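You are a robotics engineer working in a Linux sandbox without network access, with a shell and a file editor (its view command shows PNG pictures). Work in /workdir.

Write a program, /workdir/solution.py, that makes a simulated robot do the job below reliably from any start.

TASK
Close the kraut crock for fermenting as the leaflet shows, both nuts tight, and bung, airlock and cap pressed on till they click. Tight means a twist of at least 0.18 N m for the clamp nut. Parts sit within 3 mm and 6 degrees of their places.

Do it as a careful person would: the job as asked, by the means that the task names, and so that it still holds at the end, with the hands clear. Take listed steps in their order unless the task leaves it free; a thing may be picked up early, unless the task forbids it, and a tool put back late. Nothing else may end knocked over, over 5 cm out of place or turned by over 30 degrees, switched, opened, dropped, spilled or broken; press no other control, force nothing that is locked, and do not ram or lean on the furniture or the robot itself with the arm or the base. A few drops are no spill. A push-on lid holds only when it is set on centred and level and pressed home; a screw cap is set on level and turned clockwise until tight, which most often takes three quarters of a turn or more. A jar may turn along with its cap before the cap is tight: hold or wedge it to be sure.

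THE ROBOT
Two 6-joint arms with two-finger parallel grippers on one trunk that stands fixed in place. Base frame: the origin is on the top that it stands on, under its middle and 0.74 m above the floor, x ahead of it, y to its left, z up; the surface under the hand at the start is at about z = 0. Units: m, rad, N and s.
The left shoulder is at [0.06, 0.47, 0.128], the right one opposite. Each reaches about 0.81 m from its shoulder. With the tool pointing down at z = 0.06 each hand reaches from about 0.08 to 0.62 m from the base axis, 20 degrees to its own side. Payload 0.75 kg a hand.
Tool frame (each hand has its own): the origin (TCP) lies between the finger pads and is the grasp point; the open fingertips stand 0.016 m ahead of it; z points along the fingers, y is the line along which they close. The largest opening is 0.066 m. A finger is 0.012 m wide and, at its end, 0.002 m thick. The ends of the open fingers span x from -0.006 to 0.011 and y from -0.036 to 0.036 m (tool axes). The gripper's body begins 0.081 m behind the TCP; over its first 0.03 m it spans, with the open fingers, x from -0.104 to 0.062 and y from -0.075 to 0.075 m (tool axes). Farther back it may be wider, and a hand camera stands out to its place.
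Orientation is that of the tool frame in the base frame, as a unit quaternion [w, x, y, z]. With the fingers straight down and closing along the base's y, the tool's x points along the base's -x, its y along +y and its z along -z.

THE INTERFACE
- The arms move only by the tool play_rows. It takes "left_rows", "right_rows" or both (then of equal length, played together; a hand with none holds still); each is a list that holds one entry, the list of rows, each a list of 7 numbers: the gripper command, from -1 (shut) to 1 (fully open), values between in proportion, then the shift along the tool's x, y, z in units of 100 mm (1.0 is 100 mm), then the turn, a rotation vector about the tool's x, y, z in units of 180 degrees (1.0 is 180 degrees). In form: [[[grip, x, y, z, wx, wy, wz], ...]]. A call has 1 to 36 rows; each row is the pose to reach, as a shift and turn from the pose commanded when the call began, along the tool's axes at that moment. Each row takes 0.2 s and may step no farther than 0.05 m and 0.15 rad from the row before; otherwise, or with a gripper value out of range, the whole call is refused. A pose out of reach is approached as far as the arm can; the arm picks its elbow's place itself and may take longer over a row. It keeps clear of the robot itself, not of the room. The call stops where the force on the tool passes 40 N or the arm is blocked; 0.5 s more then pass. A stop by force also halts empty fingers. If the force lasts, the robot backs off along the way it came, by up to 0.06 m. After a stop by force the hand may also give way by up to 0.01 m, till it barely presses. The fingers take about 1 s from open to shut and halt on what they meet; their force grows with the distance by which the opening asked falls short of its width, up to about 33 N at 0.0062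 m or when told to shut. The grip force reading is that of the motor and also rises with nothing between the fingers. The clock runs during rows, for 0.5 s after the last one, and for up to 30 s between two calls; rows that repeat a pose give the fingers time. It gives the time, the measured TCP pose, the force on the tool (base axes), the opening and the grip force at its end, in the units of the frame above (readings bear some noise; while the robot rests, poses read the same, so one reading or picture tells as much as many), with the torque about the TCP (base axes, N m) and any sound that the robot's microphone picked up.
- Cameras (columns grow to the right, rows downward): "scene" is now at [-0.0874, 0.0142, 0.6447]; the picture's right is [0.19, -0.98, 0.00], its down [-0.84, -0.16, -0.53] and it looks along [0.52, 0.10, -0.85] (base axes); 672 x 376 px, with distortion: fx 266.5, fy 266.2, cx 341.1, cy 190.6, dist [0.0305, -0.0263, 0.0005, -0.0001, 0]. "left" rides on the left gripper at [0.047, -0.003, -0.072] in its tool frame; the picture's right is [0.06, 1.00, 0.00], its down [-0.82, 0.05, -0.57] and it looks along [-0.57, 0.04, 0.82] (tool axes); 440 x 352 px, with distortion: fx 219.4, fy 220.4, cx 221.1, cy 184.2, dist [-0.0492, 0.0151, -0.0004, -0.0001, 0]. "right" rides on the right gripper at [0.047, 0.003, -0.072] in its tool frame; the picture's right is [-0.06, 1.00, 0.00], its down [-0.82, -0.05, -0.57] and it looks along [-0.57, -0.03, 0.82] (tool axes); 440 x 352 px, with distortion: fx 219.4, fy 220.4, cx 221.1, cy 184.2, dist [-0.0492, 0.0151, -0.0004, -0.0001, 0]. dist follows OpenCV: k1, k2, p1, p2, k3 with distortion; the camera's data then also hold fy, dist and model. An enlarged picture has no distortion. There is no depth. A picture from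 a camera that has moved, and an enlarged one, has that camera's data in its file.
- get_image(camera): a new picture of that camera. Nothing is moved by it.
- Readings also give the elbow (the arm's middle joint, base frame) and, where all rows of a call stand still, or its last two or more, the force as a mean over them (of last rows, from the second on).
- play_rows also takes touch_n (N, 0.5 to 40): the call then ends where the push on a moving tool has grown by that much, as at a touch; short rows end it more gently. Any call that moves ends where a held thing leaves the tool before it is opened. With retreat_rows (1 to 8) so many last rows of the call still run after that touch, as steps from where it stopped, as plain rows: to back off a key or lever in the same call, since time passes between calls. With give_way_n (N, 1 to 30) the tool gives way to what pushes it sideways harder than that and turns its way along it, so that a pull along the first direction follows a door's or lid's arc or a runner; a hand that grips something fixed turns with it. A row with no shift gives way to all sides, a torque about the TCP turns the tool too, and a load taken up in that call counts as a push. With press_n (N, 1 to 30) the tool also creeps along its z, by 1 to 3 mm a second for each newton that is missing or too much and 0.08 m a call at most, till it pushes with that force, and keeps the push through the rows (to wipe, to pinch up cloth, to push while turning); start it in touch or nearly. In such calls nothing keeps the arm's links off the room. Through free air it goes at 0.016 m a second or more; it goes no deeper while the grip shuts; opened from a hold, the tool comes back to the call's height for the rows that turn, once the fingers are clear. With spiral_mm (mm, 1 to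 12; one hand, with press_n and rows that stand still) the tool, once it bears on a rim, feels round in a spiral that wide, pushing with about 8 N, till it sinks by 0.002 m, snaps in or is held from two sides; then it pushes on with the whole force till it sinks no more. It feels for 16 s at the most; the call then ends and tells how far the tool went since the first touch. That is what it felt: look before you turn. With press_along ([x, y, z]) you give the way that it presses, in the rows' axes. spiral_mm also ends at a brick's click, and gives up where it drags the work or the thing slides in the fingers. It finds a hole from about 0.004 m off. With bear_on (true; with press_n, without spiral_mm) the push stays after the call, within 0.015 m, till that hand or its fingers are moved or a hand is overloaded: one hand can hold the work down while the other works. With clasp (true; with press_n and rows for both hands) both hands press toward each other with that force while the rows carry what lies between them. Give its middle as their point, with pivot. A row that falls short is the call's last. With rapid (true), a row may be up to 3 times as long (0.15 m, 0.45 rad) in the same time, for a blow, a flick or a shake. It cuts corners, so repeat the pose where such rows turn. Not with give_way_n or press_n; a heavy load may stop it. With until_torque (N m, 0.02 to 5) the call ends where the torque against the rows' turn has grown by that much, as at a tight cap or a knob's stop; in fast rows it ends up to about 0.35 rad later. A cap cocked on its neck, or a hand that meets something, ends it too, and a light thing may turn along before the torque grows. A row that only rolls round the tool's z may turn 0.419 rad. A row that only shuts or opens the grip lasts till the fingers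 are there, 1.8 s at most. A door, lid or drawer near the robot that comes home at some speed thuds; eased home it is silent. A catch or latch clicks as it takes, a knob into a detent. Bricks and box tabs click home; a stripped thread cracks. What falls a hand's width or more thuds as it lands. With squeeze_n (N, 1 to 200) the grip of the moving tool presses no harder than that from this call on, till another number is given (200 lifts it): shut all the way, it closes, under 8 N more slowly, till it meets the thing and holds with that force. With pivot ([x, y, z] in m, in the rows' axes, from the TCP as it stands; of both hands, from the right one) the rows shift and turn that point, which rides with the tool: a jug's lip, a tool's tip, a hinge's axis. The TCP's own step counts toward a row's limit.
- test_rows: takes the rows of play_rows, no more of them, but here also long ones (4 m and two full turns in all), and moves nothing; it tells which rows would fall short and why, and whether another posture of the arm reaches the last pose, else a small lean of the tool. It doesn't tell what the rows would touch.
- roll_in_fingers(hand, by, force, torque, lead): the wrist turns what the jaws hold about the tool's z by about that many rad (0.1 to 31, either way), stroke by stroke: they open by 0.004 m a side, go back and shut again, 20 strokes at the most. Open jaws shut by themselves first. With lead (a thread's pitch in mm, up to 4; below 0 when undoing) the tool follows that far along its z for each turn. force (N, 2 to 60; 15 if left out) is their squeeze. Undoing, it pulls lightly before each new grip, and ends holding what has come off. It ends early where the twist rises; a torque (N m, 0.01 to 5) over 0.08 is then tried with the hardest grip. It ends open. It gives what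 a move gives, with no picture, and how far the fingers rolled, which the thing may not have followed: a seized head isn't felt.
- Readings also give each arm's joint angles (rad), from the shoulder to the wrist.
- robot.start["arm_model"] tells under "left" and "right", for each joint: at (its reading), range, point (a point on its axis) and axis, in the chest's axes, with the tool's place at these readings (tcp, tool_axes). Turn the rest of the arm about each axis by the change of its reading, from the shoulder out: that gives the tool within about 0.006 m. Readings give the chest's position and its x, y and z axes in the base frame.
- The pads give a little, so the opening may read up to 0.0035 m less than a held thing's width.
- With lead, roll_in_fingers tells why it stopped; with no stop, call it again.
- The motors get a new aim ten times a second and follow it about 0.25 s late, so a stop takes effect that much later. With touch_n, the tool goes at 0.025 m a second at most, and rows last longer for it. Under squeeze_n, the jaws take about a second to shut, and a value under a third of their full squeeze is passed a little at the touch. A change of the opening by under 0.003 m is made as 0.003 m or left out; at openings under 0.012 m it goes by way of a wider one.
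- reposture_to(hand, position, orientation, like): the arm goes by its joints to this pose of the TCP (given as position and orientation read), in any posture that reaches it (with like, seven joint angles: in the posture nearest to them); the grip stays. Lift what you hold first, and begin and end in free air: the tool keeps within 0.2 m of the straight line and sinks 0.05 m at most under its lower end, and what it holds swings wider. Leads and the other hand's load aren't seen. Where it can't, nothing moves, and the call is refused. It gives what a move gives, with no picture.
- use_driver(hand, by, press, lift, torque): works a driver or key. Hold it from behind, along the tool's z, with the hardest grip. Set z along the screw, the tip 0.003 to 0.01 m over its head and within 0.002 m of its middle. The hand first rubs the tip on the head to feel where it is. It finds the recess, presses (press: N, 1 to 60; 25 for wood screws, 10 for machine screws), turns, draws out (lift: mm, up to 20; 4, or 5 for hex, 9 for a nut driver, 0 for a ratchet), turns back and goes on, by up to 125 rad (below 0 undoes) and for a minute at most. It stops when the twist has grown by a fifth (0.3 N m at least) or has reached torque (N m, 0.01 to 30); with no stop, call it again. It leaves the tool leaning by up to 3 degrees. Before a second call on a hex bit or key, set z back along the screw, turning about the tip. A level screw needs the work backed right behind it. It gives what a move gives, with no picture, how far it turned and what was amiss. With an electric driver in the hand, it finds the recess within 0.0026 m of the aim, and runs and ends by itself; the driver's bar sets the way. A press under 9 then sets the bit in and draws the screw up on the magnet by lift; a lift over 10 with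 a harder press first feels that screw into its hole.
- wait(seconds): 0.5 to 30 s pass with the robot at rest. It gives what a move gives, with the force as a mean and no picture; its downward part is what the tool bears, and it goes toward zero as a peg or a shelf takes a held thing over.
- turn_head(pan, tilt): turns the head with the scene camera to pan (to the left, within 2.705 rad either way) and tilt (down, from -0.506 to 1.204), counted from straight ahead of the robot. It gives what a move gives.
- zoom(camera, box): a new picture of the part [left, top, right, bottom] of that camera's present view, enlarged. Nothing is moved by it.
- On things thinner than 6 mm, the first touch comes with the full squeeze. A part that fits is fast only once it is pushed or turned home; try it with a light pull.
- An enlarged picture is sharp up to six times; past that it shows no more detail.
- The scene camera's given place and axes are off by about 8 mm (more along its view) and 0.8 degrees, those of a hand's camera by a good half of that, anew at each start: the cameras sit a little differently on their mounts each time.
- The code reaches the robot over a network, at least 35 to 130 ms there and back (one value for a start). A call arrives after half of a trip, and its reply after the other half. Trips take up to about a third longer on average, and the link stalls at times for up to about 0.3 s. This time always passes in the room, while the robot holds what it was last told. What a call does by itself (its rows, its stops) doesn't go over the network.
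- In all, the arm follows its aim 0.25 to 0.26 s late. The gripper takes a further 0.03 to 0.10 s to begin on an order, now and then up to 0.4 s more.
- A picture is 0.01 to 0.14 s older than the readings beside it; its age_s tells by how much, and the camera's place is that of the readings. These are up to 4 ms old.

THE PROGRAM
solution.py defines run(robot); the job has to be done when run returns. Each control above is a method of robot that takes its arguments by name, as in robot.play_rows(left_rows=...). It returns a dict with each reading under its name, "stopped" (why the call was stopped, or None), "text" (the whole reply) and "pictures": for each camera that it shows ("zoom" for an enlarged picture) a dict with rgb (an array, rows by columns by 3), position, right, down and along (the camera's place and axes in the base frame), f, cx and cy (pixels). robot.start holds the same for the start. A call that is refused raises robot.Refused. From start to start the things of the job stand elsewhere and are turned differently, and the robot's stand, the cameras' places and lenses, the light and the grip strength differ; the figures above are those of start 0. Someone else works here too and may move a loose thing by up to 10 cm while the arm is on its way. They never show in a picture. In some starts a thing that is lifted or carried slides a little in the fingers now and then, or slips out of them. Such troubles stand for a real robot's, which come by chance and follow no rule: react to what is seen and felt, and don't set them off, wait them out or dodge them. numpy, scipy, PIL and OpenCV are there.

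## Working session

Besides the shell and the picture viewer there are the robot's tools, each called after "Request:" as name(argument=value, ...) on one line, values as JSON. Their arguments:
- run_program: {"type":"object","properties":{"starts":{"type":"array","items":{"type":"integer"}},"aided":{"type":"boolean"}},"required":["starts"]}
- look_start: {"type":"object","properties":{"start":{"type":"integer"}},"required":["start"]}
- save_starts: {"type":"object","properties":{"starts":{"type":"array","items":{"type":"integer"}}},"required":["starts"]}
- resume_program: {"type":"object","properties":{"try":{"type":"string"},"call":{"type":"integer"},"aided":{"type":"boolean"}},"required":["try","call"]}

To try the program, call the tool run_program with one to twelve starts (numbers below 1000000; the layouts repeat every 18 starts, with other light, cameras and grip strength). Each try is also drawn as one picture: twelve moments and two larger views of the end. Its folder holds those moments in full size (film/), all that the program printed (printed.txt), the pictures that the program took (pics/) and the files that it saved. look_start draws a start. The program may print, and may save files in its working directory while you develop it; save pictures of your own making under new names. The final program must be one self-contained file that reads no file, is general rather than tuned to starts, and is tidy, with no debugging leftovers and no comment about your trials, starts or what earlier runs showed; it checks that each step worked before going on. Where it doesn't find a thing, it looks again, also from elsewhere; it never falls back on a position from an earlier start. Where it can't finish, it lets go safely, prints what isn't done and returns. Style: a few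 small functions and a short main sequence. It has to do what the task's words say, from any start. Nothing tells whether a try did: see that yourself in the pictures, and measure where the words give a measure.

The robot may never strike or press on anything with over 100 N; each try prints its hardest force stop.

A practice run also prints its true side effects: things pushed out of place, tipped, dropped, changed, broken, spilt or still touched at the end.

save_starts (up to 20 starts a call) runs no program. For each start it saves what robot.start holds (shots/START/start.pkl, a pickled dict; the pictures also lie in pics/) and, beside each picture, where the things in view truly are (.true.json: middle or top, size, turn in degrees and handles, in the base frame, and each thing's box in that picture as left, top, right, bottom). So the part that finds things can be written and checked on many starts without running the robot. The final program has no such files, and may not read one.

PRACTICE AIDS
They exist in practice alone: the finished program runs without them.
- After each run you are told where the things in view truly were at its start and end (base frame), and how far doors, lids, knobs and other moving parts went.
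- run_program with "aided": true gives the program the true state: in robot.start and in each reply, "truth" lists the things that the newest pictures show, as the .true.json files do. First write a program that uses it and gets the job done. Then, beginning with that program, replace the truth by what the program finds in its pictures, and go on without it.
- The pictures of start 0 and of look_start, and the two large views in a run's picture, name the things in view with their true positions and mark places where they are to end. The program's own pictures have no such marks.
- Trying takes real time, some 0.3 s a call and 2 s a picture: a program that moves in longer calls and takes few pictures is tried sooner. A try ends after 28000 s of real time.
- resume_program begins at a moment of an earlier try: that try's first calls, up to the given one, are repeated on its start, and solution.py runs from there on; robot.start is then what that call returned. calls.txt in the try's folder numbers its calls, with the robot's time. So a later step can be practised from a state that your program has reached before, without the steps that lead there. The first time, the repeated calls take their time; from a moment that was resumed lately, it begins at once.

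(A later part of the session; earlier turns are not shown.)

```bash
cd /workdir && cat src/f_plan.py src/g_handling.py
```

```text
# ---------------------------------------------------------------- planning

@dataclass
class Handle:
    """Where a part is gripped (mm, its own frame), how wide it is there, and how far the fingers open."""
    point: tuple
    width: float
    opening: float
    force: float = 30


HANDLES = {
    'grid': Handle((0, 0, 25), 14, 28), 'stone': Handle((0, 28, 23), 15.4, 23),
    'seal': Handle((0, 62, 7), 8.6, 20), 'lid': Handle((0, 0, 19.5), 43.6, 60),
    'nut': Handle((0, 0, 9), 27.9, 42), 'bung': Handle((0, 0, 20), 30, 44, 12),
    'cup': Handle((0, 0, 48), 33, 48), 'bell': Handle((0, 0, 28.5), 21.5, 34), 'cap': Handle((0, 0, 8), 39.7, 54),
}
PAD = np.array([0.0025, 0, 0.011])
ROUND = spin('z', np.arange(0, 360, 10) * DEG)
HOVER = 0.045
STEEPEST = 51 * DEG


def grasps(kind):
    """Tool poses in the part's frame."""
    turns = {'stone': ROUND, 'lid': ROUND, 'seal': ROUND[::18]}.get(kind, ROUND[:1])
    leans = np.arange(-140, 141, 5 if kind == 'cup' else 10) if kind in LYING else np.arange(-50, 51, 10)
    tools = turns[:, None] @ spin('y', np.pi - leans * DEG) @ frame(-PAD)
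    return frame(np.array(HANDLES[kind].point) * MM) @ tools.reshape(-1, 4, 4)


def twins(kind, pose):
    """The poses in which the part looks the same."""
    return pose @ {'stone': ROUND[:1], 'lid': ROUND[::18]}.get(kind, ROUND)


def cloud(*skins):
    return np.vstack([skin.reshape(-1, 3) for skin in skins]) * MM


TIP_CLOUD = cloud(loft(oblong(-12, 16, 1, 18, -22), oblong(-2, 8.5, 0, 2, 16), 6))
KNUCKLE_CLOUD = cloud(loft(oblong(-24, 30, 2, 27, -68), oblong(-18, 23, 2, 25, -36), 14))
BODY_CLOUD = cloud(block(-30, 30, 75, -110, -70, 16), block(36, 62, 16, -110, -63, 12),
                   block(-115, -30, 28, -135, -82, 16), block(-40, 40, 40, -240, -110, 22))


class Terrain:
    """Height maps of the things on the table, swollen by a few margins."""
    CORNER, STEP, MARGINS = np.array([-0.3, -0.9]), 0.002, (0, 0.002, 0.008, 0.018)

    def __init__(self, bodies):
        quads = np.vstack([apply(pose, shape.quads[shape.normals @ pose[2, :3] > 0.01]) for shape, pose in bodies])
        heights, tops = np.zeros((620, 900), np.float32), quads[..., 2].max(1)
        outlines = self.cells(quads)[..., ::-1].astype(np.int32)
        for i in np.argsort(tops):
            cv2.fillConvexPoly(heights, np.ascontiguousarray(outlines[i]), tops[i])
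        heights[:, :self.cells(np.array([0, SIDE_WALL]))[1]] = 1
        self.maps = [cv2.dilate(heights + (heights > 0) * np.float32(margin),
                                cv2.getStructuringElement(cv2.MORPH_ELLIPSE, (2 * round(margin / self.STEP) + 1,) * 2))
                     for margin in self.MARGINS]

    def cells(self, points):
        return np.rint((points[..., :2] - self.CORNER) / self.STEP).astype(int).clip(0, (619, 899))

    def crowding(self, poses, points, costs, sag=0.0):
        """For each pose, the cost of the tightest margin that one of the points breaks."""
        moved = points @ poses[:, :3, :3].transpose(0, 2, 1) + poses[:, None, :3, 3]
        i, j = self.cells(moved).transpose(2, 0, 1)
        return np.max([(moved[..., 2] - sag < heights[i, j]).any(1) * cost for heights, cost in zip(self.maps, costs)], 0)

    def cost(self, arm, q, openings, load=None):
        """How closely postures come to things; 100 or more is a collision."""
        tools = arm.tool_at(q)
        tips, knuckles = (np.vstack([(points + (0, opening / 2, 0)) * (1, side, 1) for side in (1, -1) for opening in openings])
                          for points in (TIP_CLOUD, KNUCKLE_CLOUD))
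        cost = self.crowding(tools, tips, (100, 1.5, 0.3, 0.05))
        cost += self.crowding(tools, np.vstack([knuckles, BODY_CLOUD]), (100, 100, 5, 0.4), 0.008)
        cost += self.crowding(arm.forearm(q), cloud(block(-30, 30, 30, 60, 300, 30)), (100, 100, 5, 0.4), 0.01)
        return cost if load is None else cost + self.crowding(tools, load, (100, 100, 1, 0.2), 0.005)


SIDE_WALL = -0.575


def reach_costs(arm, tools, terrain, handle, hover):
    """The cost of working at each tool pose, coming from hover above it; infinite where it can't be done."""
    cost, lean = np.full(tools.shape[:-2], np.inf), np.pi - tilt(tools)
    usable = (lean < STEEPEST) & (abs(tools[..., 2, 1]) < 0.36)
    if usable.any():
        q, above = (arm.joints_for(up(height) @ tools[usable]) for height in (0.002, hover))
        slack = np.minimum(arm.slack(q), arm.slack(above))
        costs = np.where(slack > 0, 3 * lean[usable] ** 2 + 3 * np.maximum(0.15 - slack, 0) + 0.03 * abs(q[:, 5])
                         + 6 * tools[usable][:, 2, 1] ** 2 + 8 * np.maximum(1.05 - q[:, 2], 0) ** 2, np.inf)
        costs[slack > 0] += terrain.cost(arm, q[slack > 0], (handle.width * MM, handle.opening * MM)) if (slack > 0).any() else 0
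        cost[usable] = np.where(costs < 100, costs, np.inf)
    return cost


@dataclass
class Target:
    """The poses that a part may be let go at, from how high it comes down, and an eye that is to see it there."""
    poses: np.ndarray
    hover: float = HOVER
    eye: np.ndarray = None

    def costs(self, arm, tools, terrain, handle):
        costs = reach_costs(arm, tools, terrain, handle, self.hover)
        if self.eye is None:
            return costs
        hand = tools[..., :3, 3] - 0.11 * tools[..., :3, 2] - self.eye
        return 2 * costs + np.exp(-(norm(np.cross(hand, unit(self.poses[0, :3, 3] - self.eye))) / 0.06) ** 2)


@dataclass
class Move:
    cost: float
    arm: Arm
    grasp: np.ndarray
    target: Target


class Planner:
    """Chooses the arm and grasp that take a part to its target, by way of the table if need be."""

    def __init__(self, bench, part):
        self.arms, self.part, self.terrain = bench.arms, part, Terrain(bench.bodies([part]))
        self.grasps, self.handle = grasps(part.kind), HANDLES[part.kind]

    def costs(self, target):
        """Indexed by arm, pose and grasp."""
        tools = target.poses[:, None] @ self.grasps
        return np.array([target.costs(arm, tools, self.terrain, self.handle) for arm in self.arms])

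    def free_spots(self, tilts):
        """Targets on the table with room round them, those nearest to both arms first."""
        spots = np.array([(x, y) for x in np.arange(0.17, 0.47, 0.03) for y in np.arange(-0.3, 0.31, 0.03)])
        for spot in spots[np.argsort(norm((spots - (0.28, 0)) * (1, 1.3)))]:
            poses = np.vstack(self.part.rests(spot, 15 if self.part.kind in LYING else 45))
            poses = poses[np.isin(np.rint(tilt(poses) / DEG), tilts)]
            for pose in poses[self.terrain.crowding(up(0.001) @ poses, self.part.shape.cloud, (1, 1, 1, 1)) == 0]:
                yield Target(twins(self.part.kind, pose))

    def spot_for_load(self, arm):
        for spot in self.free_spots((0, 90)):
            if spot.costs(arm, spot.poses @ inv(self.part.in_hand), self.terrain, self.handle).min() < 3:
                return spot
        raise Trouble(f'no place to put the {self.part.kind} down')

    def first_move(self, target):
        here = twins(self.part.kind, self.part.pose)
        picking, ending = self.costs(Target(here)), self.costs(target).min(1)

        def move(placing, target, later=0.0):
            total = picking + placing[:, None]
            arm, twin, grasp = np.unravel_index(total.argmin(), total.shape)
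            return Move(total.min() + later, self.arms[arm], inv(self.part.pose) @ here[twin] @ self.grasps[grasp], target)

        if not np.isfinite(picking).any() or not np.isfinite(ending).any():
            raise Trouble(f'no way to grip the {self.part.kind} where it is or where it goes')
        best, least = move(ending, target), picking.min() + ending.min() + 1.5
        lying = self.part.kind == 'cup' or tilt(self.part.pose) > 2
        for count, spot in enumerate(self.free_spots([90 if lying else 0])):
            if best.cost < least + 0.3 + count * 0.02:
                break
            resting = self.costs(spot).min(1)
            best = min(best, move(resting, spot, min((resting + ending).min(), 30) + 1.5), key=lambda m: m.cost)
        if not np.isfinite(best.cost):
            raise Trouble(f'no way to move the {self.part.kind}')
        return best


def raised(arm, q, height, shift):
    """A posture above q, drawn in toward the shoulder as far as that takes."""
    tool = arm.tool_at(q)
    tool = frame((*shift, max(0, height - tool[2, 3]))) @ tool
    wrist = apply(tool, np.array([0, 0, -arm.hand])) - arm.shoulder
    excess = max(0, norm(wrist[:2]) - np.sqrt(max(0.575 ** 2 - wrist[2] ** 2, 0.01)))
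    return arm.joints_for(frame(-excess * unit(wrist * (1, 1, 0))) @ tool).clip(arm.low, arm.high)


def travel(bench, arm, goal):
    """Takes the arm to a posture by the clearest of many ways over the things."""
    held = arm.load
    terrain = Terrain(bench.bodies([held]))
    load = apply(held.in_hand, held.shape.cloud[::len(held.shape.cloud) // 250 + 1]) if held else None
    random, ways = np.random.default_rng(0), [[arm.q, goal]]
    for height, scatter in itertools.product(np.arange(0.1, 0.37, 0.03), (0, 0.03, 0.06)):
        ways.append([arm.q, *[raised(arm, q, height, random.normal(size=2) * scatter) for q in (arm.q, goal)], goal])

    def cost(way):
        path = np.array(arm.between(way, 0.4))
        costs = terrain.cost(arm, path, [arm.opening], load)
        return np.where(costs < 100, costs, 1e4).sum() + len(path) * 0.01

    for way in sorted(ways, key=cost)[:6]:
        if cost(way) < 1e4 and arm.can_follow(way):
            arm.follow(arm.between(way, 0.65 if held else 0.8))
            return
    raise Trouble('no clear way for the arm')


# ---------------------------------------------------------------- picking up and putting down

def holds(arm, part):
    return 0.55 < arm.opening / MM / HANDLES[part.kind].width < 1.2


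def measure_load(arm, picture=None):
    """Measures how the held part sits in the fingers."""
    part, pads = arm.load, arm.tool @ frame(PAD)
    if not holds(arm, part):
        raise Trouble(f'the {part.kind} has slipped out')
    picture = picture or arm.masked(arm.close_up(apply(arm.tool @ part.in_hand, part.shape.middle), part.shape.radius))
    for angles, reach, enough in (((0, -4, 4, -8, 8), 0.004, 0.45), ((0, *range(-78, 79, 12)), 0.012, 0.52)):
        poses = [pads @ spin('y', angle * DEG) @ frame(-PAD) @ part.in_hand for angle in angles]
        pose, quality = measure_one(picture, part.shape, poses, reach, spread([3, 0.5, 2], [1.5, 4, 3]), pads)
        if quality > enough:
            part.in_hand = inv(arm.tool) @ pose
            return


def park(bench, arms):
    for arm in arms:
        if abs(arm.q - parking(arm)).max() > 0.1:
            travel(bench, arm, parking(arm))
            arm.anchor(arm.aim)
        arm.trim = np.eye(4)


def approach(bench, arm, pose, opening):
    """Takes one empty hand to a pose, with the other out of the way."""
    park(bench, [other for other in bench.arms if other is not arm])
    arm.open(opening * MM)
    travel(bench, arm, arm.joints_for(pose))


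def confirm(bench, arm, part):
    """Measures a part from the hand above it."""
    picture = arm.masked(arm.close_up(part.middle, part.shape.radius + 0.015))
    picture.hide_behind(bench.bodies([part]), 2)
    slant = 0.5 if part.middle[2] < 0.06 else 3
    pose, quality = locate(picture, part, [[part.pose]], 0.012, spread([10, 10, 2], [slant, slant, 5]))
    if quality < 0.4:
        part.not_at, part.pose = part.middle, None
        raise Trouble(f'the {part.kind} is not where it was')
    reversed_, part.pose = pose[:3, 2] @ part.pose[:3, 2] < 0, pose
    if reversed_:
        raise Trouble(f'the {part.kind} lies the other way round')


def pick(bench, part, move):
    arm, handle = move.arm, HANDLES[part.kind]
    approach(bench, arm, up(HOVER) @ part.pose @ move.grasp, handle.opening)
    confirm(bench, arm, part)
    goal = up(-1.5 * MM * min(part.misses, 2)) @ part.pose @ move.grasp
    arm.line(up(0.025) @ goal)
    arm.line(up(0.005) @ goal)
    arm.come_down(goal, 1.0)
    arm.close(handle.force)
    if not holds(arm, part):
        part.misses += 1
        raise Trouble(f'missed the {part.kind}')
    aside = apply(inv(arm.tool) @ goal, PAD)[1]
    part.in_hand, part.pose, arm.load = frame((0, -aside, 0)) @ inv(arm.tool) @ part.pose, None, part
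    part.not_at, part.misses, part.fitted = None, 0, False
    if part.kind == 'bung':
        part.in_hand = max(twins(part.kind, part.in_hand), key=lambda pose: pose[1, 1])
        part.squashed = Shape(*[skin * (1, (arm.opening / MM + 0.5) / handle.width, 1) for skin in SHAPES['bung'].skins])
    arm.line(up(HOVER) @ arm.tool)
    measure_load(arm)


def carry(bench, arm, target):
    """Takes the held part over the target; gives the index of the pose chosen there."""
    part = arm.load
    tools = target.poses @ inv(part.in_hand)
    costs = target.costs(arm, tools, Terrain(bench.bodies()), HANDLES[part.kind])
    if not np.isfinite(costs).any():
        raise Trouble(f'the {part.kind} cannot be set down as it is held')
    travel(bench, arm, arm.joints_for(up(target.hover) @ tools[costs.argmin()]))
    return costs.argmin()


def let_go(arm):
    part, arm.load = arm.load, None
    part.pose, part.squashed = arm.tool @ part.in_hand, None
    arm.open(HANDLES[part.kind].opening * MM)
    arm.line(up(HOVER) @ arm.tool)


def put_down(bench, arm, target):
    part = arm.load
    pose = target.poses[carry(bench, arm, target)]
    measure_load(arm)
    arm.line(up(0.008) @ pose @ inv(part.in_hand))
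    arm.come_down(up(0.003) @ pose @ inv(part.in_hand), 1.5)
    arm.lower(0.006)
    let_go(arm)
    part.pose = pose


def fetch(bench, part, target):
    """Gets the part into a hand that can take it to the target."""
    for _ in range(4):
        move = Planner(bench, part).first_move(target)
        pick(bench, part, move)
        if move.target is target:
            return move.arm
        put_down(bench, move.arm, move.target)
    raise Trouble(f'no grip found for the {part.kind}')


def empty_hand(bench, arm):
    """Draws a hand back after trouble, and sets what it still holds on the table."""
    part = arm.load
    if part:
        arm.close(HANDLES[part.kind].force)
    if part and not holds(arm, part):
        arm.load = part.squashed = None
    if not arm.load and arm.grip == -1:
        arm.open(arm.opening + 0.008)
    if arm.tool[2, 3] < 0.24:
        arm.follow(np.linspace(arm.q, raised(arm, arm.q, arm.tool[2, 3] + 0.05, (0, 0)), 6))
    if arm.load:
        put_down(bench, arm, Planner(bench, part).spot_for_load(arm))


def clear_hands(bench):
    for arm in bench.arms:
        if arm.load or arm.troubled:
            empty_hand(bench, arm)
        arm.troubled = False
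    park(bench, bench.arms)
```

```bash
cd /workdir && cat src/h_fitting.py src/i_nuts.py src/z_main.py
```

```text
# ---------------------------------------------------------------- fitting parts

@dataclass
class Seat:
    """A place on another part. What goes there may touch from entry mm above it, and is let go drop mm above it.

    It sits right if its misfit is within the limits.
    """
    on: Part
    offset: np.ndarray
    entry: float
    drop: float = -1.5
    limits: tuple = (2.6, 2.5, 4.5)

    @property
    def pose(self):
        return self.on.pose @ self.offset


def drooping(picture, shape, pose, pads):
    """The pose, of those turned a little about the finger pads, that fits a picture best."""
    poses = [pads @ frame(turn=(x * DEG, y * DEG, 0)) @ inv(pads) @ pose
             for x in np.arange(-12, 13, 1.5) for y in (0, -3, 3, -6, 6)]
    return poses[search(picture, [[(shape, pose)] for pose in poses], 4)[0]]


def sight(bench, arm, part, seat):
    """Fits a part and the crock to close-ups from the hand and the head at once, and trims the arm to agree.

    Gives the poses of the part and of its seat.
    """
    held, parts = part is arm.load, bench.assembly(but=part)
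    middle = apply(arm.tool @ part.in_hand if held else part.pose, part.shape.middle)
    top = apply(bench.crock.pose, np.array([0, 0, 0.13]))
    near = arm.masked(arm.close_up(middle, max(part.shape.radius, 0.06)))
    far = bench.head.close_up((middle + top) / 2, 0.09)
    far.hide_behind(fingers(FINGERS, arm.tool, arm.opening) + [(HAND, arm.tool)], 8)

    def shift(picture, bodies):
        return measure(picture, [bodies], frame(top), 0.008, spread([8, 8, 0.1], [0.01, 0.01, 2]))[0][0] @ inv(bodies[0][1])

    if held:
        measure_load(arm, near.with_hidden([p.body for p in parts]))
    pose = arm.tool @ part.in_hand if held else part.pose
    bench.move_crock(bench.crock_motion(far.with_hidden([(part.shape, pose)]), parts, 0.008, 15)[0])
    pose = pose if held else part.pose
    if part.kind == 'lid':
        view = shift(near, [(part.shape, pose)]) @ inv(shift(far, [(part.shape, pose)]))
    else:
        view = shift(near.with_hidden([(part.shape, pose)]), [p.body for p in parts])
    if not held:
        pose = measure_one(near, part.shape, [view @ pose], 0.005, spread([3, 3, 1], 2))[0]
    basis = arm.tool @ frame(PAD) if held else frame(middle)
    if held and part.kind == 'seal':
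        pose = view @ drooping(far.with_hidden([p.body for p in parts]), part.shape, inv(view) @ pose, inv(view) @ basis)

    def poses(x):
        """The view from the hand, the part in that view, and the poses of the crock's parts."""
        return [nudge_about(top, x[0]) @ view, basis @ nudge(x[1]) @ inv(basis) @ pose,
                *[nudge_about(top, x[2]) @ nudge_about(p.middle, y) @ p.pose for p, y in zip(parts, x[3:])]]

    def scene(x):
        view, pose, *others = poses(x.reshape(-1, 6))
        bodies = [(p.shape, pose) for p, pose in zip([part] + parts, [inv(view) @ pose] + others)]
        return [[(shape, view @ pose) for shape, pose in bodies], bodies]

    play = {'crock': spread(0.005, 0.004), 'grid': spread([1, 1, 0.5], 0.4), 'stone': spread([1, 1, 0.5], [0.4, 0.4, 1])}
    sigma = [spread([2, 2, 0.7], [0.4, 0.4, 1]), spread([2, 0.5, 1], [2, 3, 3]) if held else spread(3, 3),
             spread([2, 2, 0.01], [0.01, 0.01, 1]), *[play.get(p.kind, spread(0.5, 0.4)) for p in parts]]
    result = fit([near, far], scene, np.ravel(sigma), (5, 3, 2, 2))
    own = np.arange(len(result.matched)) % (len(parts) + 1) == 0
    if result.quality(~own) < 0.4:
        raise Trouble('the crock is not where it was')
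    if result.quality(own) < (0.1 if held else 0.25):
        raise Trouble(f'the {part.kind} is not seen at the crock')
    view, pose, *others = poses(result.x.reshape(-1, 6))
    if held:
        part.in_hand = inv(arm.tool) @ pose
    arm.trim = inv(view) @ arm.trim
    bench.move_crock(others[0] @ inv(bench.crock.pose))
    return inv(view) @ pose, others[parts.index(seat.on)] @ seat.offset


def misfit(part, pose, seated):
    """How far a pose lies aside from and above the seated one (mm), and how far it is turned (degrees)."""
    middle = frame(part.shape.middle)
    errors = twist(inv(twins(part.kind, seated) @ middle) @ pose @ middle) / spread(1, 1)
    error = errors[norm(errors[:, 3:]).argmin()]
    return norm(error[:2]), error[2], norm(error[3:] if part.kind in ('stone', 'lid') else error[3:5])


def sits(bench, arm, part, seat, limits):
    """Looks at a part that has been let go, and tells whether its misfit is within limits."""
    part.pose, part.fitted = seat.pose, False
    try:
        part.pose, seated = sight(bench, arm, part, seat)
    except Trouble:
        part.pose = None
        raise
    part.fitted = all(np.less(misfit(part, part.pose, seated), limits))
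    if part.fitted:
        part.stand_at(np.r_[part.middle[:2], apply(seated, part.shape.middle)[2]])
    return part.fitted


def sits_already(bench, part, seat):
    """If the part lies about its seat, looks at it from above."""
    if misfit(part, part.pose, seat.pose)[0] > 6:
        return False
    move = Planner(bench, part).first_move(Target(twins(part.kind, seat.pose)))
    approach(bench, move.arm, up(HOVER) @ part.pose @ move.grasp, HANDLES[part.kind].opening)
    return sits(bench, move.arm, part, seat, seat.limits)


def hover(bench, arm, seat, twin, height, within, clearance=3):
    """Brings the held part by sight to a clearance from which lowering centres it at a height (mm) over its seat."""
    part = arm.load
    for _ in range(3):
        pose, seated = sight(bench, arm, part, seat)
        goal = arm.swung(up(height * MM) @ seated @ twin @ inv(part.in_hand), clearance * MM)
        aside = norm((goal @ part.in_hand - pose)[:2, 3])
        arm.settle(goal, within, part.in_hand[:3, 3])
        if aside < 4 * within * MM:
            break
    return seated @ twin


def height_over(arm, seated):
    return (inv(seated) @ arm.tool @ arm.load.in_hand)[2, 3]


def enter(bench, part, seat):
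    """Takes a part a little way into its seat. Gives the arm, the part's turn on the seat and its seated pose."""
    drop = max(seat.drop, 0)
    target = Target(twins(part.kind, seat.pose @ up(drop * MM)), (seat.entry - drop + 14) * MM, bench.head.viewpoint[:3, 3])
    arm = fetch(bench, part, target)
    twin = twins(part.kind, np.eye(4))[carry(bench, arm, target)]
    depth = max(drop, seat.entry - 6)
    for _ in range(4):
        hover(bench, arm, seat, twin, seat.entry + 5, 2.5)
        seated = hover(bench, arm, seat, twin, seat.entry, 0.4)
        arm.lower(height_over(arm, seated) - depth * MM)
        pose, seated = sight(bench, arm, part, seat)
        aside, above, turned = misfit(part, pose, seated)
        if above < max((depth + seat.entry) / 2, depth + 1.5) and aside < 2.5 and turned < 5:
            return arm, twin, seated @ twin
        arm.line(up(0.012) @ arm.tool)
    raise Trouble(f'the {part.kind} does not go in')


def set_in(bench, part, seat):
    """Sets a part on its seat, unless it sits there. The cup, which would topple, is pushed home before it is let go."""
    if sits_already(bench, part, seat):
        return
    arm, twin, seated = enter(bench, part, seat)
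    if part.kind == 'cup':
        press_home(bench, arm, seated @ inv(part.in_hand), part.in_hand[:3, 3])
    else:
        let_down(bench, arm, seat, twin, seated)
    let_go(arm)
    if not sits(bench, arm, part, seat, seat.limits):
        raise Trouble(f'the {part.kind} does not sit right')


def let_down(bench, arm, seat, twin, seated):
    """Lowers the held part the rest of the way. The lid's holes run on the studs; other parts are lined up anew."""
    part, drop = arm.load, max(seat.drop, 0)
    if height_over(arm, seated) > (drop + 8) * MM:
        loose = part.kind != 'lid'
        arm.line(up((drop + 11 * loose) * MM) @ seated @ inv(part.in_hand), step=0.004, free=loose)
        if loose:
            seated = hover(bench, arm, seat, twin, drop + 1, 0.5, 8)
    arm.lower(height_over(arm, seated) - seat.drop * MM)


def press_home(bench, arm, goal, point):
    """Presses ever harder until there is a click."""
    with contextlib.suppress(Trouble):
        for force in (0, 6, 10, 14, 18, 22, 25):
            arm.press(goal, force, point)
            if force >= 14 and bench.clicks() > 0:
                break
    arm.relax()


def press_top(bench, part, seat, opening):
    """Presses on a part's top with the fingertips, opened by some mm."""
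    leans = np.arange(-40, 41, 5) * DEG
    tips = np.c_[3.2 - 5 * np.tanh(np.sin(leans) / 0.05), leans * 0, leans * 0 + 16] * MM
    tools = up(2 * part.shape.middle[2]) @ ROUND[:, None] @ spin('y', np.pi - leans) @ frame(-tips)
    target, terrain = Target(seat.pose[None], 0.02, bench.head.viewpoint[:3, 3]), Terrain(bench.bodies([part]))
    costs = np.array([target.costs(arm, seat.pose @ tools, terrain, Handle((), opening, opening)) for arm in bench.arms])
    if not np.isfinite(costs).any():
        raise Trouble(f'no room to press on the {part.kind}')
    side, turn, lean = np.unravel_index(costs.argmin(), costs.shape)
    arm, tool, tip = bench.arms[side], tools[turn, lean], tips[lean]
    approach(bench, arm, up(0.03) @ seat.pose @ tool, HANDLES[part.kind].opening)
    if sits(bench, arm, part, seat, seat.limits):
        arm.open(opening * MM)
        arm.line(up(0.016) @ seat.pose @ tool)
        arm.settle(up(0.012) @ seat.pose @ tool, 0.8, tip)
        press_home(bench, arm, seat.pose @ tool, tip)
        arm.line(up(0.035) @ seat.pose @ tool)
        arm.open(HANDLES[part.kind].opening * MM)
    if not sits(bench, arm, part, seat, HOME if bench.clicks() > 0 else seat.limits):
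        raise Trouble(f'the {part.kind} does not sit right')


HOME = (2.6, 2.5, 5)


def press_on(bench, part, seat, opening):
    """Sets a part on its seat and presses it on till it clicks."""
    set_in(bench, part, seat)
    for _ in range(3):
        if bench.clicks() < 1:
            press_top(bench, part, seat, opening)
    part.fitted = bench.clicks() > 0
    if not part.fitted:
        raise Trouble(f'the {part.kind} did not click')
    for arm in bench.arms:
        arm.clicks = 0


# ---------------------------------------------------------------- the nuts

TURN = 2 * np.pi
FREE_TURNS, ALL_TURNS, NUT_SEATED = 5.9, 6.35, 134.7
TIGHT, WRIST_DRAG = 0.18, 0.05
NUT_GRIP = up(0.0105)


def reach_nut(bench, nut, seat, wanted):
    """Takes a hand over the nut. Gives it and the tool poses (nut's frame) of its best clockwise stroke, up to a length."""
    nut.pose = seat.pose @ up(nut.pose[2, 3] - seat.pose[2, 3])
    terrain, leans = Terrain(bench.bodies([nut])), np.arange(-45, 46, 5) * DEG
    pads = PAD * np.where(leans[:, None] == 0, (0, 1, 1), 1)
    tools = ROUND[::-1, None] @ NUT_GRIP @ spin('y', np.pi - leans) @ frame(-pads)
    costs = np.array([reach_costs(arm, nut.pose @ tools, terrain, HANDLES['nut'], 0.02) for arm in bench.arms])
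    windows = (np.arange(36)[:, None] + np.arange(wanted // 10 + 1)) % 36
    extra = np.minimum(costs - 3 * leans ** 2, 9)[:, windows]
    lengths = (extra < max(1.2, extra[:, :, :4].max(2).min() + 0.3)).cumprod(2).sum(2)
    if extra[:, :, :4].max(2).min() > 8:
        raise Trouble('no room to turn the nut')
    merits = (lengths - 1) * np.exp(-abs(leans) / 0.35 - 0.3 * extra[:, :, :4].mean(2))
    side, first, lean = np.unravel_index(merits.argmax(), merits.shape)
    arm, stroke = bench.arms[side], tools[windows[first, :lengths[side, first, lean]], lean]
    note('stroke', arm.side, len(stroke), 180 - tilt(stroke[0]) / DEG)
    approach(bench, arm, up(0.02) @ nut.pose @ stroke[0], HANDLES['nut'].opening)
    return arm, stroke


def upright(tool):
    return tilt(tool) > np.pi - 0.06


def sweep(arm, axis, angle, rise=0.0, **options):
    """Turns the hand about an upright axis; an upright hand only rolls. Gives the torque that the wrist then feels."""
    shares = np.linspace(0, 1, int(abs(angle) / 0.17) + 2)
    path = arm.joints_for(axis @ up(shares * rise) @ spin('z', shares * angle) @ inv(axis) @ arm.tool)
    if upright(arm.tool):
        path = arm.q + np.outer(shares, -angle * np.eye(6)[5])
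    done = arm.follow(arm.between([*path, path[-1], path[-1]], 1.1), free=False, **options)
    return -arm.forward(arm.q)[:3, 2] @ arm.reply[arm.side + '_moment'] if done else np.inf


def find_nut(bench, arm, nut, seat):
    """Measures how high the nut stands over its seat at the foot of the stud (mm)."""
    pose, seated = sight(bench, arm, nut, seat)
    aside, above, turned = misfit(nut, pose, seated)
    if aside > 2.5 or turned > 10:
        if above > -1.5 and nut.pose[2, 3] > seated[2, 3] - 1.5 * MM:
            nut.pose, nut.fitted, nut.turns = pose, False, 0
            raise Trouble('the nut is not on its stud')
        above = (nut.pose[2, 3] - seated[2, 3]) / MM
    nut.pose = seated @ up(above * MM)
    return nut.pose[2, 3] / MM - NUT_SEATED


def turn_nut(arm, nut, stroke, angles, **options):
    """Grips the nut, turns it clockwise by one angle after another, and lets go. Gives the torques felt."""
    start = nut.pose @ stroke[0]
    arm.settle(start, 0.6, (inv(stroke[0]) @ NUT_GRIP)[:3, 3])
    arm.close(200)
    if not holds(arm, nut):
        raise Trouble('missed the nut')
    torques = [sweep(arm, nut.pose, -angle, -angle / TURN * MM, **options) for angle in angles]
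    turn = inv(nut.pose) @ arm.tool @ inv(start) @ nut.pose
    angle = (0.3 - np.arctan2(turn[1, 0], turn[0, 0])) % TURN - 0.3
    probe(arm, nut, torques, angle, start)
    nut.turns += max(angle, 0.1) / TURN
    arm.relax()
    arm.open(HANDLES['nut'].opening * MM)
    arm.line(up(0.004 if upright(start) else 0.01) @ arm.tool)
    if np.isinf(torques).any():
        arm.anchor(arm.aim)
    sweep(arm, nut.pose, angle)
    return torques


def run_down(bench, nut, seat):
    """Sets a nut on its stud and turns it down until it is just clear of the lid, which so stays level."""
    if not nut.fitted:
        set_in(bench, nut, seat)
    arm, stroke = reach_nut(bench, nut, seat, 310)
    for _ in range(90):
        left = max(FREE_TURNS - nut.turns, find_nut(bench, arm, nut, seat) - 1.8)
        if left < 0.03 or nut.turns > 10:
            break
        turn_nut(arm, nut, stroke, [min(left * TURN, (len(stroke) - 1) * 10 * DEG)], until_torque=0.3)
    arm.line(up(0.02) @ arm.tool)
    if left > 0.5:
        nut.turns = 3
        raise Trouble('the nut does not go down')


def tighten(bench, nut, seat):
    """Gives a nut short twists, more than its thread can take, until it has held out against three of them."""
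    arm, stroke = reach_nut(bench, nut, seat, 30)
    held_out = 0
    for _ in range(30):
        find_nut(bench, arm, nut, seat)
        held_out += np.mean(turn_nut(arm, nut, stroke, [8 * DEG] * 2)) > WRIST_DRAG - TIGHT * stroke[0, 2, 2]
        if held_out >= 3 and nut.turns > ALL_TURNS:
            break
    arm.line(up(0.02) @ arm.tool)
    if held_out < 3:
        raise Trouble('the nut does not get tight')


# ---------------------------------------------------------------- the job

# Tool positions (y toward the arm's side) with yaw, lean and the lean's azimuth, from the arm's own azimuth.
LOOKOUTS = [((0.28, 0.28, 0.25), 0.0, 0.1, 0.0), ((0.22, 0.12, 0.25), -1.0, 0.15, -0.8),
            ((0.38, 0.12, 0.25), 1.1, 0.3, 0.3), ((0.47, 0.03, 0.27), 0.0, 0.65, 0.0),
            ((0.30, 0.10, 0.24), 2.4, 0.45, 1.2), ((0.36, 0.16, 0.22), -2.3, 0.45, -1.3)]
FAR_LOOKOUTS = [((0.48, 0.30, 0.22), 1.2, 0.1, 0.0), ((0.45, 0.16, 0.25), 0.0, 0.3, 0.0)]
TRIES = 8


def lookouts(arm, places=LOOKOUTS):
    for position, yaw, lean, toward in places:
        position = np.multiply(position, (1, arm.sign, 1))
        azimuth = np.arctan2(*(position - arm.shoulder)[1::-1])
        yield arm.joints_for(pointing(position, azimuth - arm.sign * yaw, lean, azimuth - arm.sign * toward))


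def parking(arm):
    return arm.inverse(pointing(arm.shoulder + (0.24, 0, 0.12)))


def get_ready(robot):
    """Finds the things from the head, and calibrates both arms against them."""
    arms = [Arm(robot, side) for side in ('left', 'right')]
    for arm in arms:
        arm.play([parking(arm)])
        arm.anchor(arm.aim)
        arm.calibrate_mount()
    bench = Bench(Head(robot), arms)
    bench.take_stock()
    for arm in arms:
        for q in lookouts(arm):
            arm.play([q, q])
            arm.calibrate_joints(arm.overview()[0], [part.body for part in bench.known(bench.named('leaflet'))])
            if len(arm.sightings) > 2:
                bench.spot(arm, bench.parts)
        arm.play([parking(arm)])
    return bench


def look_about(bench, part):
    """Searches the table for a part with the hands' cameras."""
    for arm in bench.arms:
        for q in lookouts(arm, LOOKOUTS + FAR_LOOKOUTS):
            if part.pose is None:
                with contextlib.suppress(Trouble):
                    travel(bench, arm, q)
                bench.spot(arm, [part])
        park(bench, [arm])
    if part.pose is None:
        part.not_at = None
        raise Trouble(f'the {part.kind} is not to be found')


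def survey(bench, part, seat):
    """With the hands empty and out of the way, looks the table over, and searches for the part if need be."""
    clear_hands(bench)
    bench.follow_crock()
    bench.refresh()
    if part.pose is None:
        bench.find_on_crock(part, seat.pose)
    if part.pose is None:
        look_about(bench, part)


def attempt(bench, step, *details):
    """Carries a step out, starting afresh after trouble."""
    for _ in range(TRIES):
        try:
            return step(bench, *details)
        except (Trouble, bench.head.robot.Refused) as trouble:
            print(f'trying again: {trouble}')
            for arm in bench.arms:
                arm.troubled = abs(arm.q - parking(arm)).max() > 0.1
    raise Trouble('too many tries')


def fit_part(bench, how, part, seat, *details):
    survey(bench, part, seat)
    how(bench, part, seat, *details)


def leaflet_steps(bench):
    """The steps in the leaflet's order: name, how it is done, part, seat and further details."""
    crock, grid, stone, other_stone, seal, lid, nut, other_nut, bung, cup, bell, cap = bench.named(
        'crock', 'grid', 'stone', 'seal', 'lid', 'nut', 'bung', 'cup', 'bell', 'cap')
    half, other_half = (Seat(crock, up(0.0784) @ spin('z', turn), 42, limits=(2.7, 2.5, 5)) for turn in (0, np.pi))
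    stud, other_stud = (Seat(crock, frame((x * MM, 0, 0.1405)), 8.2, 0, (2, 2, 8)) for x in (STUD, -STUD))
    proud = (2.6, 7, 8)
    return [('set the grid in', set_in, grid, Seat(crock, up(0.0746), 45.5)),
            ('set the first stone in', set_in, stone, half),
            ('set the second stone in', set_in, other_stone, other_half),
            ('check the first stone', set_in, stone, half),
            ('check the second stone', set_in, other_stone, other_half),
            ('lay the seal on', set_in, seal, Seat(crock, up(0.115), 5, 2.8, (2.2, 1.6, 1.6))),
            ('set the lid on', set_in, lid, Seat(crock, up(0.1233), 25.4, -0.5, (2.4, 1.5, 2))),
            ('run the first nut down', run_down, nut, stud),
            ('run the second nut down', run_down, other_nut, other_stud),
            ('tighten the second nut', tighten, other_nut, other_stud),
            ('tighten the first nut', tighten, nut, stud),
            ('check the second nut', tighten, other_nut, other_stud),
            ('press the bung in', press_on, bung, Seat(lid, up(0.0145), 11, 4, proud), 16),
            ('press the airlock in', press_on, cup, Seat(bung, up(0.006), 17, 0, proud), 28.5),
            ('set the bell in', set_in, bell, Seat(cup, up(0.025), 34, 18, (2.8, 2.5, 6))),
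            ('press the cap on', press_on, cap, Seat(cup, up(0.052), 7, 4, proud), 0)]


def run(robot):
    try:
        bench = get_ready(robot)
    except (Trouble, robot.Refused) as trouble:
        print(f'nothing is done: {trouble}')
        return
    steps = leaflet_steps(bench)
    with contextlib.suppress(Trouble):
        while steps:
            attempt(bench, fit_part, *steps[0][1:])
            steps.pop(0)
    with contextlib.suppress(Trouble):
        attempt(bench, clear_hands)
    print('not done: ' + ', '.join(step[0] for step in steps) if steps else 'the crock is closed')
```

```bash
cd /workdir && cat dev/x_dev.py dev/x_t.py dev/sum.sh dev/n.sh dev/res.sh dev/mv.py dev/v.py dev/nut.sh; ls runs | tail -20; df -h . | tail -1; nproc
```

```text
import pickle,time,os,traceback,builtins
LOG=[]; CALLS=[0]; MOVES=[]; OUT=open('notes.txt','w')
np.set_printoptions(suppress=True,precision=1,linewidth=200)
T0=time.time()
def note(*a): builtins.print(f'[{CALLS[0]}]',*[round(x,2) if isinstance(x,float) else x for x in a],flush=True,file=OUT)
def print(*a): note('PRINT',*a)
TRUTH=[None]
class Counted:
    def __init__(s,r): s.r=r; s.start=r.start; s.Refused=r.Refused
    def __getattr__(s,n):
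        f=getattr(s.r,n)
        def g(**k):
            CALLS[0]+=1; r=f(**k)
            if 'truth' in r: TRUTH[0]=r['truth']
            if n=='test_rows' and 'every row is in' not in r['text']: note('TEST',r['text'][:200])
            if n not in('zoom','test_rows','get_image'):
                MOVES.append(dict(call=CALLS[0],name=n,opt={a:b for a,b in k.items() if 'rows' not in a},reply={a:b for a,b in r.items() if a!='pictures'}))
                for l in r['text'].split('\n'):
                    if any(w in l.lower() for w in('sound','click','thud','crack','heard')): note('SOUND',l[:150])
                if r.get('stopped'): note('STOP',r['stopped'][:110].replace('; the commanded pose is now the measured one',''))
            return r
        return g
def wrap(cls,name,after):
    f=getattr(cls,name)
    def g(*a,**k):
        r=f(*a,**k); after(r,*a,**k); return r
    setattr(cls,name,g)
def hook(name,after):
    f=globals()[name]
    def g(*a,**k):
        r=f(*a,**k); after(r,*a,**k); return r
    globals()[name]=g
def _played(r,a,path,**k): MOVES[-1].update(side=a.side,aim=path[-1].copy(),q=a.q.copy(),tool=a.tool,sag=a.sag.copy(),rows=len(path),ok=r)
wrap(Arm,'play',_played)
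_fit=fit; LAST=[None]; KEEP=[False]
def kind_of(shape): return ([k for k,v in SHAPES.items() if v is shape]+['bung'])[0]
def fit(pictures,scene,*a,**k):
    r=_fit(pictures,scene,*a,**k); LAST[0]=(pictures,scene,r); return r
def pack(p): return dict(jpg=cv2.imencode('.jpg',p.rgb,[cv2.IMWRITE_JPEG_QUALITY,97,cv2.IMWRITE_JPEG_SAMPLING_FACTOR,cv2.IMWRITE_JPEG_SAMPLING_FACTOR_444])[1],f=p.f,centre=p.centre,pose=p.pose,png=cv2.imencode('.png',(p.screen*2000).astype(np.uint16))[1])
def keep(tag):
    pictures,scene,r=LAST[0]; n=0
    for p,b in zip(pictures,scene(r.x)):
        LOG.append(dict(call=CALLS[0],tag=tag,kinds=[kind_of(s) for s,_ in b],poses=[T for _,T in b],q=r.quality(slice(n,n+len(b))),pic=pack(p),truth=TRUTH[0])); n+=len(b)
def _measured(r,picture,scenes,basis,reach,sigma):
    import inspect
    if 'sight' not in [f.function for f in inspect.stack(0)[1:5]]:
        LOG.append(dict(call=CALLS[0],tag='m',kinds=[kind_of(s) for s,_ in scenes[0]],poses=r[0],q=r[1],pic=pack(picture),truth=TRUTH[0]))
hook('measure',_measured)
def true_rel(bench,part,pose):
    if not TRUTH[0]: return ''
    c=[t for t in TRUTH[0] if t['name']=='kraut crock']; m=apply(pose,part.shape.middle)
    p=sorted([t for t in TRUTH[0] if t['name'].endswith(part.kind)],key=lambda t:norm(t['centre']-m))
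    if not c or not p: return ''
    C=frame((*c[0]['centre'][:2],0),(0,0,c[0]['yaw']*DEG))
    if C[:2,0]@bench.crock.pose[:2,0]<0: C=C@spin('z',np.pi)
    return 'true',apply(inv(C),np.array(p[0]['centre']))*1e3,p[0]['tilt']
_sight=sight
def sight(bench,arm,part,seat):
    try: pose,seated=_sight(bench,arm,part,seat)
    except Trouble: r=LAST[0][2]; note(' sight failed',part.kind,(r.matched).round(),(r.expected).round()); raise
    finally: keep('sight'); qs=[round(float(l['q']),2) for l in LOG[-2:]]; r=LAST[0][2]; n=len(r.matched)//2; qs+=['own %.2f/%.2f'%(r.quality([0]),r.quality([n]))]
    rel=inv(bench.crock.pose)@pose
    note(' sight',part.kind,arm.side[0],*qs,apply(rel,part.shape.middle)*1e3,*true_rel(bench,part,pose),'mis',np.array(misfit(part,pose,seated)),'trim',(apply(arm.trim,pose[:3,3])-pose[:3,3])*1e3)
    return pose,seated
def probe(arm,nut,torque,angle,start):
    r=arm.reply; s=arm.side; g=apply(inv(start),apply(nut.pose,NUT_GRIP[:3,3]))
    note('h %.1f turn %.0f T %s'%(nut.pose[2,3]*1e3,angle/DEG,','.join('%.2f'%t for t in torque)),'dev',(apply(arm.tool,g)-apply(start,g))*1e3,'M',r[s+'_moment'],'w',r[s+'_grip_width'],'lag6 %.0f'%((arm.aim-arm.q)[5]*1e3),truth(arm,'nut',nut.middle) if AIDED[0] else '')
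def _pressed(r,a,goal,force,point): note('  press',force,(apply(a.tool,point)-apply(goal,point))*1e3,'Fz',a.reply[a.side+'_force'][2])
wrap(Arm,'press',_pressed)
hook('pick',lambda r,bench,part,move:note('picked',part.kind,move.arm.side,'cost %.1f lean %.0f'%(move.cost,180-tilt(move.arm.tool)/DEG),'w %.1f'%(move.arm.opening*1e3),twist(move.grasp@part.in_hand)/spread(1,1)))
def save(bench,start,tag):
    st=dict(start={k:v for k,v in start.items()},calls=CALLS[0],parts=[p.__dict__ for p in bench.parts],head=(bench.head.correction,bench.head.lens.pose,bench.head.lens.f,bench.head.lens.centre,bench.head.lens.size),
        arms=[{k:(bench.parts.index(v) if k=='load' and v else v) for k,v in a.__dict__.items() if k not in('robot','lens','reply')} for a in bench.arms])
    pickle.dump(st,open(f'state_{tag}.pkl','wb')); note('== saved',tag,'%.0f s'%(time.time()-T0),'cpu %.0f'%time.process_time())
    pickle.dump(dict(log=LOG,moves=MOVES),open('log.pkl','wb'))
def load(robot,path):
    st=pickle.load(open(path,'rb')); robot.start=st['start']; CALLS[0]=st['calls']
    arms=[Arm(robot,s) for s in('left','right')]; head=Head.__new__(Head); head.robot=robot; head.lens=Picture.__new__(Picture)
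    head.correction,head.lens.pose,head.lens.f,head.lens.centre,head.lens.size=st['head']
    b=Bench(head,arms)
    for p,d in zip(b.parts,st['parts']): p.__dict__.update(d)
    for a,d in zip(arms,st['arms']):
        a.__dict__.update({k:v for k,v in d.items() if k not in('low','high')})
        if a.load is not None: a.load=b.parts[a.load]
    return b
def dev_run(robot,job,state=None):
    robot=Counted(robot); AIDED[0]='truth' in robot.start; bench=None
    try:
        if state: bench=load(robot,state)
        else: bench=get_ready(robot); save(bench,robot.start,'ready')
        KEEP[0]=True
        job(bench,lambda tag:save(bench,robot.start,tag))
    except Exception as e:
        note('EXC',traceback.format_exc()[-900:] if not isinstance(e,Trouble) else (e,[f.name for f in traceback.extract_tb(e.__traceback__)][2:]))
        builtins.print('EXC',repr(e)[:100])
        if bench: save(bench,robot.start,'exc')
    pickle.dump(dict(log=LOG,moves=MOVES),open('log.pkl','wb'))
def truth(arm,name,near):
    t=arm.robot.zoom(camera=arm.side,box=[0,0,440,352]).get('truth',[])
    return [([round(c*1e3) for c in x['centre']],round(x['yaw']),x['tilt']) for x in t if name in x['name'] and norm(np.array(x['centre'][:2])-near[:2])<.04]
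AIDED=[False]
TAGS='grid stone1 stone2 chk1 chk2 seal lid run1 run2 tight2 tight1 again2 bung cup bell cap'.split()
def job(bench,save):
    for tag,step in list(zip(TAGS,leaflet_steps(bench)))[TAGS.index(FROM):TAGS.index(TO)+1]:
        attempt(bench,fit_part,*step[1:]); save(tag)
    attempt(bench,clear_hands)
FROM,TO='grid','cap'
def run(robot): dev_run(robot,job)
#!/bin/bash
# sum.sh run starts... : troubles only
r=$1; shift
for s in "$@"; do echo "=== $s"; grep -E 'PRINT|STOP|EXC|SOUND|saved|TEST' runs/${r}_start$s/notes.txt | grep -v 'torque grew' | sed -E 's/ [0-9]+ s cpu [0-9]+//; s/== saved /+/; s/stopped in row [0-9]+ //; s/\(the readings.*//; s/PRINT //; s/SOUND heard: //' | cut -c1-95 | tr '\n' ' '; echo; done
#!/bin/bash
awk -F'[][]' -v a=$2 -v b=$3 '$2>=a && $2<=b' runs/$1/notes.txt | sed -E 's/ +/ /g; s/\[ /[/g; s/ \]/]/g; s/w 0.03 //; s/ trim.*//; s/ sight//; s/stopped in row [0-9]+ //' | cut -c1-${4:-135}
#!/bin/bash
# res.sh 034_start1 statetag FROM TO : build for resuming; prints the call number
cd /workdir; echo "FROM,TO='$3','$4'
def run(robot): dev_run(robot,job,'/workdir/runs/$1/state_$2.pkl')" > tmp/x_r.py
python3 build.py dev/x_dev.py dev/x_t.py tmp/x_r.py $5; grep "saved $2 " runs/$1/notes.txt
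import sys; sys.path.insert(0,'/workdir/dev')
from util import *
run,a,b=sys.argv[1],int(sys.argv[2]),int(sys.argv[3])
for m in pickle.load(open(f'/workdir/runs/{run}/log.pkl','rb'))['moves']:
    if a<=m['call']<=b:
        if 'side' not in m: print(m['call'],m['name']); continue
        s=m['side']; r=m['reply']; I=lambda v,k=1e3:' '.join('%d'%round(x*k) for x in v)
        print(m['call'],s[0],m['rows'],'p',I(m['tool'][:3,3]),'| q',I(m['q'],100),'| aim-q',I(m['aim']-m['q']),'| sag',I(m['sag']),'| F',I(r[s+'_force'],1),'w',I([r[s+'_grip_width']]),(r.get('stopped') or '')[-60:])
"""v.py cols scale run_start:call[r][:n] ..."""
import sys; sys.path.insert(0,'/workdir/dev')
from view import *
import functools
@functools.lru_cache(3)
def ent(r): return pickle.load(open(f'/workdir/runs/{r}/log.pkl','rb'))['log']
if __name__=='__main__':
  run=sys.argv[1]; cols,H=int(sys.argv[2]),float(sys.argv[3]); ims=[]
  for spec in sys.argv[4:]:
    s,c,raw,n=re.match(r'(\d+):(\d+)(r?):?(-?\d*)',spec).groups(); es=[e for e in ent(f'{run}_start{s}') if e['call']==int(c)]
    for e in ([es[int(n)]] if n else es):
        p=repic(e['pic']); im=draw(e,H/p.size[1],bool(raw),''); w=int(H*1.25)
        if im.shape[1]>w:
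            u=int(p.pixels(e['poses'][0],SHAPES[e['kinds'][0]].middle)[0][0]*H/p.size[1]); x=int(np.clip(u-w//2,0,im.shape[1]-w)); im=im[:,x:x+w].copy()
        cv2.rectangle(im,(0,0),(200,18),(0,0,0),-1); cv2.putText(im,spec+' %s %.2f'%(e['kinds'][0],e['q']),(3,14),0,.45,(0,255,255),1,cv2.LINE_AA); ims.append(im)
  sheet(ims,cols)
#!/bin/bash
for r in "$@"; do echo == $r; grep -E ' h [0-9]|stroke|PRINT|EXC' /workdir/runs/$r/notes.txt | sed -E 's/\[[0-9]+\] h ([0-9.]+) turn (-?[0-9]+) T (\S+) dev \[ *(\S+) +(\S+) +([-0-9.]+) *\].*\], (-?[0-9]+), .*/\1|\2|\3|z\6|y\7/; s/\[[0-9]+\] h ([0-9.]+) turn (-?[0-9]+) T (\S+) dev \[ *(\S+) +(\S+) +([-0-9.]+) *\].*/\1|\2|\3|z\6/; s/^1//; s/0\./\./g; s/^(\[[0-9]+\] stroke)/\n\1/' | tr '\n' ' ' | sed 's/\[[0-9]*\] stroke/\n&/g' | cut -c1-${W:-900}; echo; done
030_start6
030_start8
030_start9
031_start2
032_start2
033_start2
034_start1
034_start13
034_start14
034_start16
034_start17
034_start3
034_start4
034_start5
034_start6
034_start7
034_start8
034_start9
035_start7
036_start1
/dev/vda        252G  7.3G   74G   9% /
2
```

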